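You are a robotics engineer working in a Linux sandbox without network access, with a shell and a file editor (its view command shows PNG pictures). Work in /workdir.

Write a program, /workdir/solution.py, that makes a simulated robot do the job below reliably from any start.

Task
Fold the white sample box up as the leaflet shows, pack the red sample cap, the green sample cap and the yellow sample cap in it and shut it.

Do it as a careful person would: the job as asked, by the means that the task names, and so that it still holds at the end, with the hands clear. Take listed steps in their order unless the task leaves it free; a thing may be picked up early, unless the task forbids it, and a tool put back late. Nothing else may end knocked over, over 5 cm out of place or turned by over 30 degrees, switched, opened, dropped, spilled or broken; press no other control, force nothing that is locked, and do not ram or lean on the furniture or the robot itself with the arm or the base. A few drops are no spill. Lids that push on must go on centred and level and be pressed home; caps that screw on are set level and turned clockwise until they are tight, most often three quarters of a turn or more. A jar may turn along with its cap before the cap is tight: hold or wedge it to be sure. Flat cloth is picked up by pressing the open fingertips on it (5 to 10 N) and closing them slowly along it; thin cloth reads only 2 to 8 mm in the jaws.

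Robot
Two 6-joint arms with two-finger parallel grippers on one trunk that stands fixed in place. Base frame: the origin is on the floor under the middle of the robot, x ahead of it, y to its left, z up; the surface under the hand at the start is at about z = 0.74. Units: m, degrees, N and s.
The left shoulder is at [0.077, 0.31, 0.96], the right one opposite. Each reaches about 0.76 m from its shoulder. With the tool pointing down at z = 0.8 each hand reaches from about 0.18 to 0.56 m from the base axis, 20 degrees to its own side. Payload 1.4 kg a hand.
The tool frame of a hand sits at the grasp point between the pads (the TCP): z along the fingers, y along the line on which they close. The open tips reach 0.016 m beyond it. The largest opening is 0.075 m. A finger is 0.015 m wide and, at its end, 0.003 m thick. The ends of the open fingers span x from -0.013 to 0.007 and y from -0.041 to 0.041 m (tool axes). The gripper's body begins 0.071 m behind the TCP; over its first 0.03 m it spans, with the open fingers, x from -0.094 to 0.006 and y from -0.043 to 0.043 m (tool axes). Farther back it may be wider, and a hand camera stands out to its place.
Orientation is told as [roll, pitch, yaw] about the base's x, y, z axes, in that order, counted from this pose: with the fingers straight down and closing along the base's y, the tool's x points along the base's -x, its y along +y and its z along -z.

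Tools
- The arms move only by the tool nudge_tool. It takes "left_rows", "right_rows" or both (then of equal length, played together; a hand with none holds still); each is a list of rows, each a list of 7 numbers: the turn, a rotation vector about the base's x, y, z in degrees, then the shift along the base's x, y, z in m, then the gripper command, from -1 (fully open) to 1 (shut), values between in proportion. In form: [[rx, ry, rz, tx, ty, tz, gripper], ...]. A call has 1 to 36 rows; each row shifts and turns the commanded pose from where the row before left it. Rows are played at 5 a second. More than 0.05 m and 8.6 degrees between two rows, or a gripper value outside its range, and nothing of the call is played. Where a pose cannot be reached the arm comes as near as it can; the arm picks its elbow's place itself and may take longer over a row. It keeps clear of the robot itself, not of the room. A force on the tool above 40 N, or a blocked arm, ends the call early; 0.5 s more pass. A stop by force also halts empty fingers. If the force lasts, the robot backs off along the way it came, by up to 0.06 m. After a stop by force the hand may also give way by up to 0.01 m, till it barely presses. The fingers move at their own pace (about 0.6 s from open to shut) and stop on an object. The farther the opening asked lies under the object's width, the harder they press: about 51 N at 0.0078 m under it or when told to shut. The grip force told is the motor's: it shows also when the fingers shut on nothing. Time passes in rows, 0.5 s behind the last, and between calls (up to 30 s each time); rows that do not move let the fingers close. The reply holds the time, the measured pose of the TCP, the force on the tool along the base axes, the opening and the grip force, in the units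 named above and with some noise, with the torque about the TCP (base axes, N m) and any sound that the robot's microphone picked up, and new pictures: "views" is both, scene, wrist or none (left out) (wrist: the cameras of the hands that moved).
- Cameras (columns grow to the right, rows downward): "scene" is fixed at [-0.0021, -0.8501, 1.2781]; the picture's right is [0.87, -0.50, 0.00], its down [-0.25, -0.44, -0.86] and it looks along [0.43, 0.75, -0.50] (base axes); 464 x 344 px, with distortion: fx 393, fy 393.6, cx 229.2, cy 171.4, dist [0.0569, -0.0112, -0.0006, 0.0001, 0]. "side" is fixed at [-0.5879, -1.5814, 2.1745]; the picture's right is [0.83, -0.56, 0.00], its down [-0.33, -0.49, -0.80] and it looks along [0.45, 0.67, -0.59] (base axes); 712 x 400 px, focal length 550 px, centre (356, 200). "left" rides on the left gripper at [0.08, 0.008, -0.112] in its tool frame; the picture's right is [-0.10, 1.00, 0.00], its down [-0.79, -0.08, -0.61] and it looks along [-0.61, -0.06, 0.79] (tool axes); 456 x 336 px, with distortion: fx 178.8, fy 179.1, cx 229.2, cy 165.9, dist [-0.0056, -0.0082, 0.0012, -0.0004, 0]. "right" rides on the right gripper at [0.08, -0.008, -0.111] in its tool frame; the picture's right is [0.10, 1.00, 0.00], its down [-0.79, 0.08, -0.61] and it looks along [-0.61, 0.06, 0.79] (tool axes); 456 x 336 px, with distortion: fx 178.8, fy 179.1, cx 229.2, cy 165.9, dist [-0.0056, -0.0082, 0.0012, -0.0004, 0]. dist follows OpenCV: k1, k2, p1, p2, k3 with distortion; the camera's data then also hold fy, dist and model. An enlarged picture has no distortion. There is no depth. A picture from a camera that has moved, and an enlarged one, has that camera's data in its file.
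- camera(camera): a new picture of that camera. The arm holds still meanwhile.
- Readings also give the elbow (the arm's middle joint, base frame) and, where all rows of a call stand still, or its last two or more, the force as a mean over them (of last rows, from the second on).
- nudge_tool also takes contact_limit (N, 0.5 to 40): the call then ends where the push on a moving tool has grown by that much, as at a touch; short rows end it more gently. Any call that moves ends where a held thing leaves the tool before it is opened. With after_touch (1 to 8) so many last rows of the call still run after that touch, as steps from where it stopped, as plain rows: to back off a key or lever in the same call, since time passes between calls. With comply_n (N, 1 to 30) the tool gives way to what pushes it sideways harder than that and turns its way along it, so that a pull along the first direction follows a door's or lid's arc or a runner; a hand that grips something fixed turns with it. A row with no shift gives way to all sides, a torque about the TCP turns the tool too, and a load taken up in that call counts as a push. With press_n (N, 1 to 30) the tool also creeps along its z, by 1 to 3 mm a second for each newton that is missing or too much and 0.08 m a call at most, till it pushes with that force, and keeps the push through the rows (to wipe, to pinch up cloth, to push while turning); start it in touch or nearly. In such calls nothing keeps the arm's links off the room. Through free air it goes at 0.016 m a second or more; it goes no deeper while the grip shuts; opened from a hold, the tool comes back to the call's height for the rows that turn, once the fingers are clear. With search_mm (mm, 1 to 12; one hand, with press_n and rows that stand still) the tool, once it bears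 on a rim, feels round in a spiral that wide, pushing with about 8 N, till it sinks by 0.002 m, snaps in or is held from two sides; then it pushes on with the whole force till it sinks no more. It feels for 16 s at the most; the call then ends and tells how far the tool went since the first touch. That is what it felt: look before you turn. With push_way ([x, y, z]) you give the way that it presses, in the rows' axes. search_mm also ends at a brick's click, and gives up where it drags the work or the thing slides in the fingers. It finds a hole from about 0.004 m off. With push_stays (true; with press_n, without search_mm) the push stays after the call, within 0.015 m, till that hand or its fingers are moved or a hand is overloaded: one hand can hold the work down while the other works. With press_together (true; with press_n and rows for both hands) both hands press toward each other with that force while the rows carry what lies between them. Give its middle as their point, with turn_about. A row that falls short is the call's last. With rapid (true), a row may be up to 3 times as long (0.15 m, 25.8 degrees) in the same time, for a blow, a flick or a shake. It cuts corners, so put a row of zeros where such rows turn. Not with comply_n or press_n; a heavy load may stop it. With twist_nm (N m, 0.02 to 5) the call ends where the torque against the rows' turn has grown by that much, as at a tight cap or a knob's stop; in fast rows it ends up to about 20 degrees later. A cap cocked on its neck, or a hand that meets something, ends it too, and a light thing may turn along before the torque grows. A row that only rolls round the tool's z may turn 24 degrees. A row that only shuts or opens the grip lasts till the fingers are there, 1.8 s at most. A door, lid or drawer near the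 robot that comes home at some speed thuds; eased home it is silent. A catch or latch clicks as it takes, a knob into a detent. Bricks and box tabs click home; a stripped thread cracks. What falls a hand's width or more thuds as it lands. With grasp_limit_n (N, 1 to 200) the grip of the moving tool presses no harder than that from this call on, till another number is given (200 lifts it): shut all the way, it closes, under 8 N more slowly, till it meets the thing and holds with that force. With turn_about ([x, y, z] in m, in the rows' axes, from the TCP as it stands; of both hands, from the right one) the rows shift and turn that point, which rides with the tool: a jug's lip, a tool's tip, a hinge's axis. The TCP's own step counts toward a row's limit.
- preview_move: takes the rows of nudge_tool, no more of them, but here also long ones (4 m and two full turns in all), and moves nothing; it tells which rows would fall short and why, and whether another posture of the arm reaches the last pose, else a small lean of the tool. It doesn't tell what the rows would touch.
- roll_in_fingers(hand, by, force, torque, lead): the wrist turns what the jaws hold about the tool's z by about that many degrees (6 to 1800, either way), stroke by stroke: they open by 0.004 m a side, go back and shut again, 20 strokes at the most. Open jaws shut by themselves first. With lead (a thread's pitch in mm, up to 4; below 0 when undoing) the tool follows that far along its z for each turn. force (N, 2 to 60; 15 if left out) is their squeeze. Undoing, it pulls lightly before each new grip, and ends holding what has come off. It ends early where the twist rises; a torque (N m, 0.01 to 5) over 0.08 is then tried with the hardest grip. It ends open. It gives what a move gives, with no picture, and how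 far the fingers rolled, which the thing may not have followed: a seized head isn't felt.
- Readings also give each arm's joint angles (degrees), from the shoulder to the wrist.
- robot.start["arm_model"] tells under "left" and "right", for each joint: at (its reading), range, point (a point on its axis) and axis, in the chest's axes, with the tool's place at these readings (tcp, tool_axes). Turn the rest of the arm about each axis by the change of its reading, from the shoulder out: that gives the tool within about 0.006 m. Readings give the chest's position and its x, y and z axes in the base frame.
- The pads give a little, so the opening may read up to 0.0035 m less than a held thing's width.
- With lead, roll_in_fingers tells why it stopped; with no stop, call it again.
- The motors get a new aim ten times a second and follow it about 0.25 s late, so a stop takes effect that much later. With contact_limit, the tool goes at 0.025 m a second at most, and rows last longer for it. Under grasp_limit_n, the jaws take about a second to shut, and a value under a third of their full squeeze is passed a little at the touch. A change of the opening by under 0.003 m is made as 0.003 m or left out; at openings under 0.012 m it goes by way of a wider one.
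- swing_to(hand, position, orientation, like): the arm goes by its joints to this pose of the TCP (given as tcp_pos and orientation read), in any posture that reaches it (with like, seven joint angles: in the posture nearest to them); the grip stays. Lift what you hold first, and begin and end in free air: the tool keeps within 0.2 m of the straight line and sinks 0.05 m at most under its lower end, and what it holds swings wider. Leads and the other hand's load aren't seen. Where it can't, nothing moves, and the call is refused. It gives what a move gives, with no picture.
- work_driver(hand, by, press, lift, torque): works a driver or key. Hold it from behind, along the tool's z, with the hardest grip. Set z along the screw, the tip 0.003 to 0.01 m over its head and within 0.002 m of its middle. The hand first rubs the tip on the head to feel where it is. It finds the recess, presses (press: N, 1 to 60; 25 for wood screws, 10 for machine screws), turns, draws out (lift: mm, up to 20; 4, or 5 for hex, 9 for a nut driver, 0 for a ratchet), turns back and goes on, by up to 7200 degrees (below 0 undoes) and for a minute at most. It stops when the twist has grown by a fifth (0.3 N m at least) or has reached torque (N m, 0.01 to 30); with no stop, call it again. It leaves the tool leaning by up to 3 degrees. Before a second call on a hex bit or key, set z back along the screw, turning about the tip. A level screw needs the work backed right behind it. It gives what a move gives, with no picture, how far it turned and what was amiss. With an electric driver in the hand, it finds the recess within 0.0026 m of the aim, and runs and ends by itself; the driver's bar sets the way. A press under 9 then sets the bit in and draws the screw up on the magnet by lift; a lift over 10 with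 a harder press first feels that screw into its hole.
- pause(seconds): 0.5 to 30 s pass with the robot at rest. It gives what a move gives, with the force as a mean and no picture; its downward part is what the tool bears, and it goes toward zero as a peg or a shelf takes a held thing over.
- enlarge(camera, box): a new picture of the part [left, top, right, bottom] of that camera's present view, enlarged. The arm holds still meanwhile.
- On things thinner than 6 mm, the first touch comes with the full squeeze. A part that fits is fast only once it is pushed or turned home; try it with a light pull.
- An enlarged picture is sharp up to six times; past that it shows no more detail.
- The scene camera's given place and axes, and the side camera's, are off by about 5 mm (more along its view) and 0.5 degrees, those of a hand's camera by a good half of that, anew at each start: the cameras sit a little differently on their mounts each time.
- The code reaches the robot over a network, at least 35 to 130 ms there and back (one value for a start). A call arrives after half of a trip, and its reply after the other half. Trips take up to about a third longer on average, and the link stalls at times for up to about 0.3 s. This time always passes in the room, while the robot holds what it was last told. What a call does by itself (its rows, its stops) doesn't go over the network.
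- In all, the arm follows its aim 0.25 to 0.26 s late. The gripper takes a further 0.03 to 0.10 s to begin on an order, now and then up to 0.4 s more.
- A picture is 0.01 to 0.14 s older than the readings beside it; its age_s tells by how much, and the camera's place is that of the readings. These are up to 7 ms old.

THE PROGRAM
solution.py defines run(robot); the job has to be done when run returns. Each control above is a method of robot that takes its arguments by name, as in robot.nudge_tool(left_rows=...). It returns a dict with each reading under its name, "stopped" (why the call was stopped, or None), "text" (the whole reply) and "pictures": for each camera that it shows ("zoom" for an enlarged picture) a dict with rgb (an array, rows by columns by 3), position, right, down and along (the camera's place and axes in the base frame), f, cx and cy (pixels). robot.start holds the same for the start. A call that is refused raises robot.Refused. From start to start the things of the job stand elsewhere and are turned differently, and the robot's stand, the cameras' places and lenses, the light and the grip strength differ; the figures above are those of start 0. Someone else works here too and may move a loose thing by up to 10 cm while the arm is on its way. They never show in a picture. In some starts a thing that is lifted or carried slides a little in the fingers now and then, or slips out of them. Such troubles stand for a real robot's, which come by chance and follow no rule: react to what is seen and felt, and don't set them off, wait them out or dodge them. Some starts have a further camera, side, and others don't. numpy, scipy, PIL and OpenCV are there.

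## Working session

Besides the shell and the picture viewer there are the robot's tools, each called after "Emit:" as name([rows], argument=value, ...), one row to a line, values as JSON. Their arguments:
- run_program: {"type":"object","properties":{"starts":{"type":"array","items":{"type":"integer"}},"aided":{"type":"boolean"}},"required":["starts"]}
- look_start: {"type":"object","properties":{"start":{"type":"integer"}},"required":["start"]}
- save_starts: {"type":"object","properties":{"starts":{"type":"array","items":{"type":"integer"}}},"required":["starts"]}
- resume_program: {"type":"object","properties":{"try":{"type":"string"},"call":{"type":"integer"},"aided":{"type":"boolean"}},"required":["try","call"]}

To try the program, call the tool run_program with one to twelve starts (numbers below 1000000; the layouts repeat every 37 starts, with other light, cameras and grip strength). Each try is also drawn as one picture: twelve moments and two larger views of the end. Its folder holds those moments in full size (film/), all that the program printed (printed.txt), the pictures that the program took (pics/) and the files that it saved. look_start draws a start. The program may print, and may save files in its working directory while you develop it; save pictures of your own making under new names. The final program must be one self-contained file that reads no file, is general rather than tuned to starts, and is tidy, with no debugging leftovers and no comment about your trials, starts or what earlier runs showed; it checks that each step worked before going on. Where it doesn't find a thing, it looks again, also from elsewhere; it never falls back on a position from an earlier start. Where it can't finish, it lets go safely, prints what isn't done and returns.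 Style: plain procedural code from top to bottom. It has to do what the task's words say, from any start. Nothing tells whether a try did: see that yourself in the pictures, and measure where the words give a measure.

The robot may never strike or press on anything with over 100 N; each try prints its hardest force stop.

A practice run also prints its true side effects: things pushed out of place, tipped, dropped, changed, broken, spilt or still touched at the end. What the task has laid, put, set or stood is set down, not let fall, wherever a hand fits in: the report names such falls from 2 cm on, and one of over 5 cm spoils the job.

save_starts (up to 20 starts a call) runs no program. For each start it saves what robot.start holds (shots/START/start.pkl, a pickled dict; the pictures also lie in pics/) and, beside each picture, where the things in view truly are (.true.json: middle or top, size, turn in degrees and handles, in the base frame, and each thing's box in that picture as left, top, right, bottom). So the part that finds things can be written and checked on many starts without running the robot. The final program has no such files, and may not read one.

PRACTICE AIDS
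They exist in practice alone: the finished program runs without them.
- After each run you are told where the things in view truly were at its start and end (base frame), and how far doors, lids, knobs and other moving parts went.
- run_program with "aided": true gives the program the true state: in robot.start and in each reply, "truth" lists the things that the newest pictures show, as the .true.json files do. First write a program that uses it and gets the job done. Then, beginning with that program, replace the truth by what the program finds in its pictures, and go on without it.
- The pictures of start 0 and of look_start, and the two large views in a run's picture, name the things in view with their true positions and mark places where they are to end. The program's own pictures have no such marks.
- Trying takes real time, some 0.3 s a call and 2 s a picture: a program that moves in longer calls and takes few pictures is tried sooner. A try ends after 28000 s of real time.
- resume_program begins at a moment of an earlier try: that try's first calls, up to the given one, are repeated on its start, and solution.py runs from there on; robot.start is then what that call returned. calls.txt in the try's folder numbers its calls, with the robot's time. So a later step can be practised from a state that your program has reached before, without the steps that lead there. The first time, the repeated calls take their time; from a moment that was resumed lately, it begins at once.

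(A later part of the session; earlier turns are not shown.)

```bash
cd /workdir && ls dev && cat dev/lib.py
```

```text
base.py
body.pkl
chk.py
e1.py
e10.py
e2.py
e3.py
e4.py
e5.py
e6.py
e7.py
e8.py
e9.py
fitkp.py
geo.py
kin.py
lib.py
mont.py
ops.py
t1.py
t2.py
t3.py
t4.py
t5.py
t6.py
import numpy as np, cv2, pickle, time, json, os
from scipy.spatial.transform import Rotation as Rot
R0=np.diag([-1.,1,-1]); HANDS=('left','right'); S={}; st={}
TIP=np.array([0,0,0.016]); KP=np.array([80,80,80,10,10,10.]); JI=[0,1,3,4,5,6]
def rv(v): return Rot.from_rotvec(np.radians(np.asarray(v,float))).as_matrix()
def Rz(a): return rv([0,0,a])
def Rx(a): return rv([a,0,0])
def Ry(a): return rv([0,a,0])
def cs(a): return np.cos(np.radians(a)),np.sin(np.radians(a))
def gw(w): return float(np.clip(1-2*w/75.,-1,1))
def read_pose(r,h):
    return np.array(r[h+'_tcp_pos']), Rot.from_euler('xyz',r[h+'_orientation'],degrees=True).as_matrix()@R0
def arm_setup(start):
    S['arm']={}
    for h in HANDS:
        m=start['arm_model'][h]; c=np.array(start['chest position']); A=np.array(start['chest axes']).T
        ax=np.array(m['axis'])[JI]@A.T; ax/=np.linalg.norm(ax,axis=1)[:,None]
        U,_,V=np.linalg.svd(A@np.array(m['tool_axes']).T)
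        S['arm'][h]=dict(at=np.array(m['at'])[JI],rng=np.array(m['range'])[JI],pt=np.array(m['point'])[JI]@A.T+c,ax=ax,tcp=A@m['tcp']+c,R=U@V)
def rodr(a,t):
    K=np.array([[0,-a[2],a[1]],[a[2],0,-a[0]],[-a[1],a[0],0]]); return np.eye(3)+np.sin(t)*K+(1-np.cos(t))*K@K
def fk(h,q,full=False):
    m=S['arm'][h]; R=np.eye(3); t=np.zeros(3); pts=[]; axs=[]
    for i in range(6):
        pts.append(R@m['pt'][i]+t); axs.append(R@m['ax'][i])
        Q=rodr(m['ax'][i],np.radians(q[i]-m['at'][i]))
        t=t+R@(m['pt'][i]-Q@m['pt'][i]); R=R@Q
    p=R@m['tcp']+t; Rt=R@m['R']
    if not full: return p,Rt
    pts=np.array(pts); axs=np.array(axs)
    return p,Rt,pts,axs,np.vstack([np.cross(axs,p-pts).T,axs.T])
def ik(h,p,R,q0=None):
    m=S['arm'][h]
    if q0 is None:
        a=np.degrees(np.arctan2(p[1]-m['pt'][0][1],p[0]-m['pt'][0][0]))*m['ax'][0][2]
        q0=[a,45,85,40,90,0]
    q=np.array(q0,float)
    for it in range(60):
        pc,Rc,_,_,J=fk(h,q,True)
        e=np.r_[p-pc,0.2*Rot.from_matrix(R@Rc.T).as_rotvec()]
        if np.linalg.norm(e)<2e-5: break
        J=J*np.array([1,1,1,.2,.2,.2])[:,None]
        dq=np.degrees(np.linalg.solve(J.T@J+1e-5*np.eye(6),J.T@e))
        q=np.clip(q+dq*min(1,20/np.abs(dq).max()),m['rng'][:,0],m['rng'][:,1])
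    return q,np.linalg.norm(e)
def loaded(h,p,R,F,at=TIP):
    q,e=ik(h,p,R)
    if e>1e-3: print('IK!',h,p.round(3),q.round(0),round(e,4))
    p1,R1,pts,axs,J=fk(h,q,True)
    tau=np.cross(axs,p1+R1@at-pts)@np.asarray(F,float)
    p2,R2=fk(h,q+np.degrees(tau/KP))
    return p+p2-p1,R2@R1.T@R
def begin(robot,start,frm=None):
    s=pickle.load(open('/workdir/shots/%d/start.pkl'%start,'rb')) if frm else robot.start
    S.update(robot=robot,r=robot.start,start=s,n=0,hist={}); arm_setup(s)
    S['cmd']={h:list(read_pose(s,h)) for h in HANDS}; S['grip']={h:-1.0 for h in HANDS}
    if frm:
        S['n']=frm[1]; S['hist']=pickle.load(open('/workdir/runs/%s/hist.pkl'%frm[0],'rb'))
        k=S['hist'][frm[1]]; S['cmd']=k['cmd']; S['grip']=k['grip']; st.update(k['st'])
        S['hist']={n:v for n,v in S['hist'].items() if n<=frm[1]}
def call(name,**kw):
    r=getattr(S['robot'],name)(**kw); S['n']+=1
    if 'left_tcp_pos' in r: S['r']=r
    bad=bool(r.get('stopped'))
    if bad:
        print('STOP',r['stopped'])
        if 'measured one' in r['stopped']:
            for h in HANDS:
                if h+'_rows' in kw: S['cmd'][h]=list(read_pose(r,h))
    for k in r:
        if 'sound' in k or 'heard' in k: print('SOUND',S['n'],r[k])
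        if 'reach' in k: print('REACH',S['n'],k[:60],str(r[k])[:80]); bad=True
    S['hist'][S['n']]=pickle.loads(pickle.dumps(dict(cmd=S['cmd'],grip=S['grip'],st=st,r={k:v for k,v in r.items() if k not in('pictures','text','truth')})))
    pickle.dump(S['hist'],open('hist.pkl','wb'))
    if bad and not st.get('lax'): loc('abort'); raise SystemExit
    return r
def mkrows(h,poses,v,wv):
    rows=[]; p0,Ra=S['cmd'][h]; out=[]
    for p,R,g in poses:
        w=np.degrees(Rot.from_matrix(R@Ra.T).as_rotvec())
        n=max(1,int(np.ceil(np.linalg.norm(p-p0)/v-1e-6)),int(np.ceil(np.linalg.norm(w)/wv-1e-6)))
        for i in range(1,n+1):
            rows.append([float(x) for x in (*(w/n),*((p-p0)/n),g)]); out.append((p0+(p-p0)*i/n,rv(w*i/n)@Ra,g))
        p0,Ra=p,R
    return rows,out
def move(v=0.012,wv=8,hold=0,views=None,extra={},**tg):
    RR={h:mkrows(h,P,v,wv) for h,P in tg.items()}; n=max(len(x[0]) for x in RR.values())+hold
    for h,(rows,out) in RR.items():
        k=n-len(rows); rows+=[[0,0,0,0,0,0,out[-1][2]]]*k; out+=[out[-1]]*k
    for i in range(0,n,36):
        kw={h+'_rows':RR[h][0][i:i+36] for h in RR}
        if views and i+36>=n: kw['views']=views
        for h in RR:
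            p,R,g=RR[h][1][min(n,i+36)-1]; S['cmd'][h]=[p,R]; S['grip'][h]=g
        r=call('nudge_tool',**kw,**extra)
        if r['stopped']: break
    return r
def jpath(h,p,R,g,frm=None):
    frm=frm or S['cmd'][h]
    q0,_=ik(h,*frm[:2]); q1,e=ik(h,p,R)
    n=max(1,int(np.abs(q1-q0).max()/7)+1,int(np.linalg.norm(p-frm[0])/0.035)+1)
    return [(*fk(h,q0+(q1-q0)*i/n),g) for i in range(1,n)]+[(p,R,g)]
def travel(views=None,**tg):
    return move(v=0.048,wv=8.5,views=views,**{h:jpath(h,*t) for h,t in tg.items()})
def project(pic,P):
    d=np.asarray(P,float)-pic['position']
    x=d@pic['right']/(d@pic['along']); y=d@pic['down']/(d@pic['along'])
    if pic.get('dist') is not None:
        k1,k2,p1,p2,k3=pic['dist']; r2=x*x+y*y; k=1+k1*r2+k2*r2*r2+k3*r2**3
        x,y=x*k+2*p1*x*y+p2*(r2+2*x*x),y*k+p1*(r2+2*y*y)+2*p2*x*y
    return np.stack([pic['f']*x+pic['cx'],pic.get('fy',pic['f'])*y+pic['cy']],-1)
def zoom(P=None,rad=0.16,cam='scene'):
    P=W(0,0,30) if P is None else W(*P)
    pic=S['start']['pictures'][cam]
    u=project(pic,P); k=rad*pic['f']/((np.asarray(P)-pic['position'])@pic['along'])
    H,Wd=pic['rgb'].shape[:2]
    box=[max(0,u[0]-k*1.33),max(0,u[1]-k),min(Wd,u[0]+k*1.33),min(H,u[1]+k)]
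    return call('enlarge',camera=cam,box=[int(b) for b in box])
def truth(r=None):
    if r is None: r=zoom()
    L=r['truth'] if isinstance(r['truth'],list) else r['truth']['things']
    return {t['name'].replace('white sample box','box').replace('box ',''):t for t in L}
def angles(T): return ' '.join('%s=%.0f'%(''.join(w[0] for w in k.split()),t['now']) for k,t in T.items() if 'now' in t and abs(t['now'])>0.9)
def loc(tag='loc',r=None,upd=True):
    T=truth(r); b=T.get('box')
    if b and upd: st['c']=np.array([*b['centre'][:2],0.74]); st['B']=Rz(b['yaw'])
    b=b or {}
    print('#%d'%S['n'],tag,b.get('centre'),b.get('yaw'),b.get('tilt') or '',angles(T)); return T
def W(x,y,z): return st['c']+st['B']@np.array([x,y,z])/1000
def ori(cam,lx=0,ly=0,tx=0,ty=0):
    # camera side toward box azimuth cam; body leans (lx,ly); then leans on by (tx,ty)
    return st['B']@rv([-ty,tx,0])@rv([-ly,lx,0])@Rz(cam+180)@R0
def finger(R,d,w):
    # tip of the finger that lies toward box direction d
    return np.array([0,np.sign(R[:,1]@(st['B']@np.array([d[0],d[1],0.])))*w/2000,0.016])
def tp(h,P,R,F=(0,0,0),w=0,at=TIP,wc=None):
    return (*loaded(h,W(*P)-R@at,R,st['B']@np.array(F,float),at),gw(w if wc is None else wc))
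def tipnow(h,at=TIP):
    p,R=read_pose(S['r'],h); return (p+R@at-st['c'])@st['B']*1000
def sh(tag,h):
    r=S['r']; w=r[h+'_gripper_width']
    a,b=[tipnow(h,TIP+[0,s*w/2,0]).round(1) for s in(1,-1)]
    print('#%d'%S['n'],tag,h[0],a,b if w>0.004 else '','F',(np.array(r[h+'_contact_force'])@st['B']).round(0),'w',round(w*1000,1),r[h+'_grasp_force'])
np.set_printoptions(suppress=True,linewidth=200)
```

```bash
cd /workdir && cat dev/ops.py && cat dev/e10.py
```

```text
UP=np.array([0,0,1.])
def other(h): return 'left' if h=='right' else 'right'
def reset(h): st['b'+h]=np.zeros(3); st['w'+h]=np.zeros(3)
def aim(h,P,R,F=(0,0,0),w=0,at=TIP,wc=None):
    p,Rr,g=tp(h,P,R,F,w,at,wc)
    return p+st.get('b'+h,0),rv(st.get('w'+h,np.zeros(3)))@Rr,g
def learn(h,P,R,at=TIP,mask=(1,1,1),cap=0.08,rot=True,gain=1):
    e=(np.array(P,float)-tipnow(h,at)); 
    b=st.get('b'+h,0)+gain*st['B']@(e*mask)/1000
    if rot:
        Rm=read_pose(S['r'],h)[1]; w=gain*np.degrees(Rot.from_matrix(R@Rm.T).as_rotvec())
        st['w'+h]=st.get('w'+h,0)+w; b=b-np.cross(np.radians(w),R@at)
    st['b'+h]=b*min(1,cap/np.linalg.norm(b)); return e
def settle(h,P,R,w=0,at=TIP,tol=1.5,v=0.025,n=3):
    for i in range(n):
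        move(**{h:[aim(h,P,R,w=w,at=at)]},v=v,hold=1)
        e=learn(h,P,R,at,gain=1 if i==0 else 0.7)
        if np.linalg.norm(e)<tol: break
def hold(h,P,R,N=18,side=(0,0),w=0):
    reset(h)
    travel(**{h:tp(h,(P[0],P[1],P[2]+75),R,w=w)})
    move(**{h:[tp(h,(P[0],P[1],P[2]+8),R,w=w)]},v=0.025)
    st['hold'+h]=(P,R,w,N)
    move(**{h:[tp(h,P,R,(0,0,-2),w)]},v=0.004,hold=1)
    move(**{h:[holdpose(h,side)]},v=0.025,hold=1); sh('hold',h)
    st['hp'+h]=W(*tipnow(h)); st['hc']=st['c'].copy()
def holdpose(h,side):
    P,R,w,N=st['hold'+h]; return tp(h,P,R,(*side[:2],-N),w)
def follow(h):
    d=W(*tipnow(h))-st['hp'+h]; d[2]=0; st['c']=st['c']+d; st['hp'+h]=st['hp'+h]+d
def unhold(h,up=90):
    P,R,w,N=st['hold'+h]
    move(**{h:[tp(h,P,R,w=w),tp(h,(P[0],P[1],up),R,w=w)]},v=0.025); st['hold'+h]=None
def pinch(h,C,d,L,R,top=30,N=24,Q=16):
    C=np.array([*C,0.]); d=np.array([*d,0.]); B=st['B']
    def pose(x,z,a,w,F=0,wc=None,f=0):
        Rr=B@rv(a*np.cross(d,UP))@B.T@R; at=finger(R,-d,w)
        p=W(*(C+x*d+z*UP))-Rr@at
        return (*loaded(h,p,Rr,[0,0,-F],at*[1,1-2*f,1]),gw(w if wc is None else wc))
    w0=min(75,L+26); x=L+6-w0; a=-2.5
    travel(**{h:pose(x,70,a,w0)})
    move(**{h:[pose(x,10,a,w0)]},v=0.025)
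    move(**{h:[pose(x,3,a,w0,2,f=.5)]},v=0.003,hold=1)
    move(**{h:[pose(x,3,a,w0,N,f=.3)]},v=0.02,hold=1); sh('down',h)
    move(**{h:[pose(x,3,a,w0,N,0,f=.3)]},hold=7,extra=dict(grasp_limit_n=Q)); sh('close',h)
    w=S['r'][h+'_gripper_width']*1000; x=(tipnow(h,finger(R,-d,w))-C)@d
    move(**{h:[pose(x,3,a,w-max(a,0)*0.1,N,0) for a in np.linspace(-1,top,9)]},wv=5,v=0.03,hold=1); sh('lift',h)
    ok=S['r'][h+'_grasp_force']>3
    move(**{h:[pose(x,3,top,w,6,75)]},v=0.04,hold=1)
    move(**{h:[pose(x-8,12,top,w,0,75),pose(x-8,30,10,75)]},v=0.02,extra=dict(grasp_limit_n=200))
    return ok
def fold(h,C,d,L,R,end,k=0.0032,jam=0,w=60,pre=5):
    C=np.array([*C,1.5]); d=np.array([*d,0.]); o=other(h); at=finger(R,d,w); reset(h); r=L-9
    def pose(x,z,F=(0,0,0)): return aim(h,C+x*d+(z-1.5)*UP,R,F,w,at)
    travel(**{h:pose(L+12,60)})
    settle(h,C+(L+10)*d+6*UP,R,w,at,v=0.02,n=2)
    move(**{h:[pose(L+8,0,-2*UP)]},v=0.006,hold=1); sh('tbl',h)
    move(**{h:[pose(L,0,-2*UP-(pre+1.5)*d),pose(L,0,-0.5*UP-pre*d)],o:[holdpose(o,0.7*pre*d)]},v=0.012,hold=1); sh('pre',h); follow(o)
    def wp(th):
        c,s=cs(th); n=-s*d+c*UP; e=c*d+s*UP; M=k*(0.45*th+12)*min(1,th/15)+jam*np.interp(th,[135,145,160],[0,0.33,0.6])
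        if th<=80: P=C+L*e-1.5*n-np.interp(th,[35,75],[0,L-r])*UP; F=M/L*1000*n-e*np.interp(th,[35,70],[pre,0])
        else: P=C+r*e-2.5*n; F=M/r*1000*(n+np.interp(th,[130,150],[0,-0.2])*e)
        return P,R,w,at,F
    T=[10,22,35,50,65,80,95,110,125,137]+list(np.arange(144,end,7 if jam else 12))+[end,end]
    trace(h,[wp(t) for t in T],o,show=(1,3,len(T)-1),cap=0.04); sh('over',h); reset(h)
    move(**{h:[aim(h,wp(a)[0]+3*UP,R,(0,0,0),w,at) for a in np.linspace(end-15,95,5)]+[pose(12,r+5),pose(16,80)],o:[holdpose(o,(0,0))]},v=0.02); return loc('back')
def earpt(sx,sy,ths,phi,s,r,off):
    c,sn=cs(ths); e=np.array([sx*c,0,sn]); n=np.array([-sx*sn,0,c]); Y=np.array([0,sy,0.])
    c,sn=cs(phi); u=c*Y+sn*n; m=-sn*Y+c*n
    return np.array([sx*86.4,sy*88.2,1.5])+s*e+r*u-off*m,m
def ear(h,sx,sy,ths,R,phi0=0,end=158,s=28,r=44,give=9):
    reset(h); o=other(h)
    def pt(phi,off=7): return earpt(sx,sy,ths+give*cs(phi)[0]*np.clip((phi-phi0)/25,0,1),phi,s,r,off)
    def pose(phi,off=7,up=0): return aim(h,pt(phi,off)[0]+[0,0,up],R)
    travel(**{h:pose(phi0,22,up=55)}); move(**{h:[pose(phi0,22,up=55)]},hold=3)
    move(**{h:[pose(phi0,22)]},v=0.02)
    trace(h,[(pt(a)[0],R,0,TIP,np.interp(a,[phi0,end],[0.3,1.4])*pt(a)[1]) for a in np.linspace(phi0,end,10)],o,cap=0.03,show=(9,)); reset(h)
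    move(**{h:[pose(a) for a in np.linspace(end-15,70,4)]+[pose(60,up=55)]},v=0.02); return loc('back')
def drag(T,c1,yaw1,N=6):
    for h,(P,R) in T.items():
        if st.get('hold'+h) is None: hold(h,P,R,N)
    c0=st['c'].copy(); y0=np.degrees(np.arctan2(st['B'][1,0],st['B'][0,0])); dy=(yaw1-y0+180)%360-180
    p0={h:W(*T[h][0]) for h in T}; st['c']=np.array([*c1,0.74]); st['B']=Rz(yaw1); D={h:W(*T[h][0])-p0[h] for h in T}; L={h:[] for h in T}
    for t in np.linspace(0,1,6):
        st['c']=c0+t*(np.array([*c1,0.74])-c0); st['B']=Rz(y0+t*dy)
        for h,(P,R) in T.items(): L[h].append(tp(h,P,R,0.35*N*D[h]/np.linalg.norm(D[h])@st['B']-N*UP))
    move(**L,v=0.012,wv=3,hold=1)
    for h in T: sh('dragged',h)
    move(**{h:[tp(h,P,R,-N*UP),tp(h,P,R),tp(h,(P[0],P[1],90),R)] for h,(P,R) in T.items()},v=0.02); loc('drag')
    for h in T: st['hold'+h]=None
def park(*H):
    travel(**{h:(np.array([0.27,0.4 if h=='left' else -0.4,0.96]),R0,S['grip'][h]) for h in H})
def plowfront(h,R,z0=3,L=104,w=60):
    C=np.array([0,-91.6,0.]); d=np.array([0,-1.,0]); o=other(h); at=finger(R,d,w); reset(h)
    def pt(x,z): return C+x*d+z*UP
    def pose(x,z,F=(0,0,0)): return aim(h,pt(x,z),R,F,w,at)
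    travel(**{h:pose(L+10,50)})
    settle(h,pt(L+9,z0),R,w,at,v=0.012,n=2)
    move(**{h:[pose(L,z0,-4*d)],o:[holdpose(o,3*d)]},v=0.012,hold=1); sh('pre',h); follow(o)
    def arc(th):
        c,s=cs(th); n=-s*d+c*UP; e=c*d+s*UP
        return L*c,L*s-np.interp(th,[7,45,100],[10,12,25]),2.4*n*min(1,(th-7)/15)-e*np.interp(th,[20,60],[4,0])
    T=[7,35,65,95]
    for a,b in zip(T,T[1:]):
        P=[pose(*arc(t)) for t in np.linspace(a,b,5)[1:]]; x,z,F=arc(b)
        move(**{h:P,o:[holdpose(o,-0.8*F)]},v=0.02,hold=1); follow(o)
        e=learn(h,pt(x,z),R,at,cap=0.03); loc('%d %s'%(b,e.round(0)),upd=False)
    reset(h); move(**{h:[pose(70,75),pose(90,75),pose(95,110)],o:[holdpose(o,(0,0))]},v=0.02); return loc('back')
def trace(h,path,o=None,gain=0.7,cap=0.05,lim=25,show=()):
    E=[]
    for i,(P,R,w,at,F) in enumerate(path):
        kw={h:[aim(h,P,R,F,w,at)]}
        if o: kw[o]=[holdpose(o,-0.8*np.array(F,float))]
        move(**kw,v=0.015,wv=5,hold=1)
        if o: follow(o)
        e=learn(h,P,R,at,cap=cap,gain=gain); print(*e.round(0).astype(int),sep=',',end=' ')
        if i in show: loc('',upd=False)
        if np.linalg.norm(e)>lim: loc('lim'); raise SystemExit
def front(h,cam=0,lx=0):
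    o=other(h); reset(h); d=(0,1)
    def R(l): return ori(cam,lx,0,0,-l)
    def wp(y,z,l,w,Fy=0,Fz=0): return np.array([0,y,z]),R(l),w,finger(R(l),d,w),(0,Fy,Fz)
    def pose(*a): P,Rr,w,at,F=wp(*a); return aim(h,P,Rr,F,w,at)
    travel(**{h:pose(-195,105,45,0)}); move(**{h:[pose(-195,105,45,0)]},hold=3,extra=dict(grasp_limit_n=200))
    move(**{h:[pose(-180,50,45,0)]},v=0.02)
    settle(h,(0,-150,16),R(45),n=1)
    def arc(t,r=38): c,s=cs(t); F=np.interp(t,[30,60,92],[0,2.8,4]); return (-91.6-r*c-3*s,2+r*s-3*c,np.interp(t,[30,90],[45,60]),0,F*s,F*c)
    L=[arc(t) for t in(30,45,60,75,88)]+[(-95,52,62,19,3.2,1.5),(-86,68,62,34,2.6,1.5),(-76,82,62,50,2.2,1),(-68,87,60,56,2.2,-1),(-60,81,53,58,2.5,-2.5),(-55,72,45,57,2.7,-3.2),(-52,62,36,54,2.8,-3.7)]
    L+=[(-51,53,27,50,3,-3.8),(-52,44,18,46,3.5,-3.5),(-55,35,10,41,4,-3),(-60,28,4,35,4.5,-2),(-67,24,0,28,5,-1),(-74,22,0,20,5,0),(-81,22,0,13,5,0)]
    trace(h,[wp(*x) for x in L],o,show=(4,8,9,10,11,13,15,17,18))
    p,Rr,g=pose(-81,22,0,10,5,0)
    r=move(**{h:[(p,Rr,1)]},hold=3); sh('squeeze',h); loc(upd=False)
    reset(h); move(**{h:[pose(-74,22,0,28)]},hold=2); move(**{h:[pose(-74,90,0,28)],o:[holdpose(o,(0,0))]},v=0.02); loc('done')
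def upright(h,sx,R,y=-60):
    reset(h); travel(**{h:aim(h,(sx*128,y,85),R)})
    move(**{h:[aim(h,(sx*128,y,30),R),aim(h,(sx*93,y,30),R,(-sx*1.5,0,0))]},v=0.02,hold=1); loc('up',upd=False)
    move(**{h:[aim(h,(sx*115,y,32),R),aim(h,(sx*115,y,90),R)]},v=0.02)
def lift(h,C,d,L,R,pre,top=12,w=50):
    C=np.array([*C,1.5]); d=np.array([*d,0.]); o=other(h); at=finger(R,d,w); reset(h)
    def pose(x,z,F=(0,0,0)): return aim(h,C+x*d+(z-1.5)*UP,R,F,w,at)
    travel(**{h:pose(L+12,40)})
    move(**{h:[pose(L+10,8),pose(L+8,0,-3*UP)]},v=0.01,hold=2); a=tipnow(h,at).round(1)
    move(**{h:[pose(L,0,-3*UP-(pre)*d),pose(L,0,-1*UP-pre*d)],o:[holdpose(o,0.7*pre*d)]},v=0.015,hold=1); b=tipnow(h,at).round(1); follow(o); F0=S['r'][h+'_contact_force']
    P=[]
    for th in np.linspace(0,top,5)[1:]:
        c,s=cs(th); P.append(pose(L*c,L*s,(-s*d+c*UP)*2*min(1,th/12)-pre*(c*d+s*UP)))
    move(**{h:P},v=0.02,hold=1); loc('%s %s %s %s %s'%(pre,a,b,tipnow(h,at).round(1),F0),upd=False)
    move(**{h:[pose(L+5,12),pose(L+10,40)],o:[holdpose(o,(0,0))]},v=0.02)
def run(robot):
    begin(robot,2,('037_start2',15))
    for pre,ly,lx in((6,0,6),(9,0,6),(9,15,6),(9,0,15),(12,0,6)):
        loc(); lift('right',(86.4,55),(1,0),51.6,ori(90,0,ly,lx,0),pre)
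```

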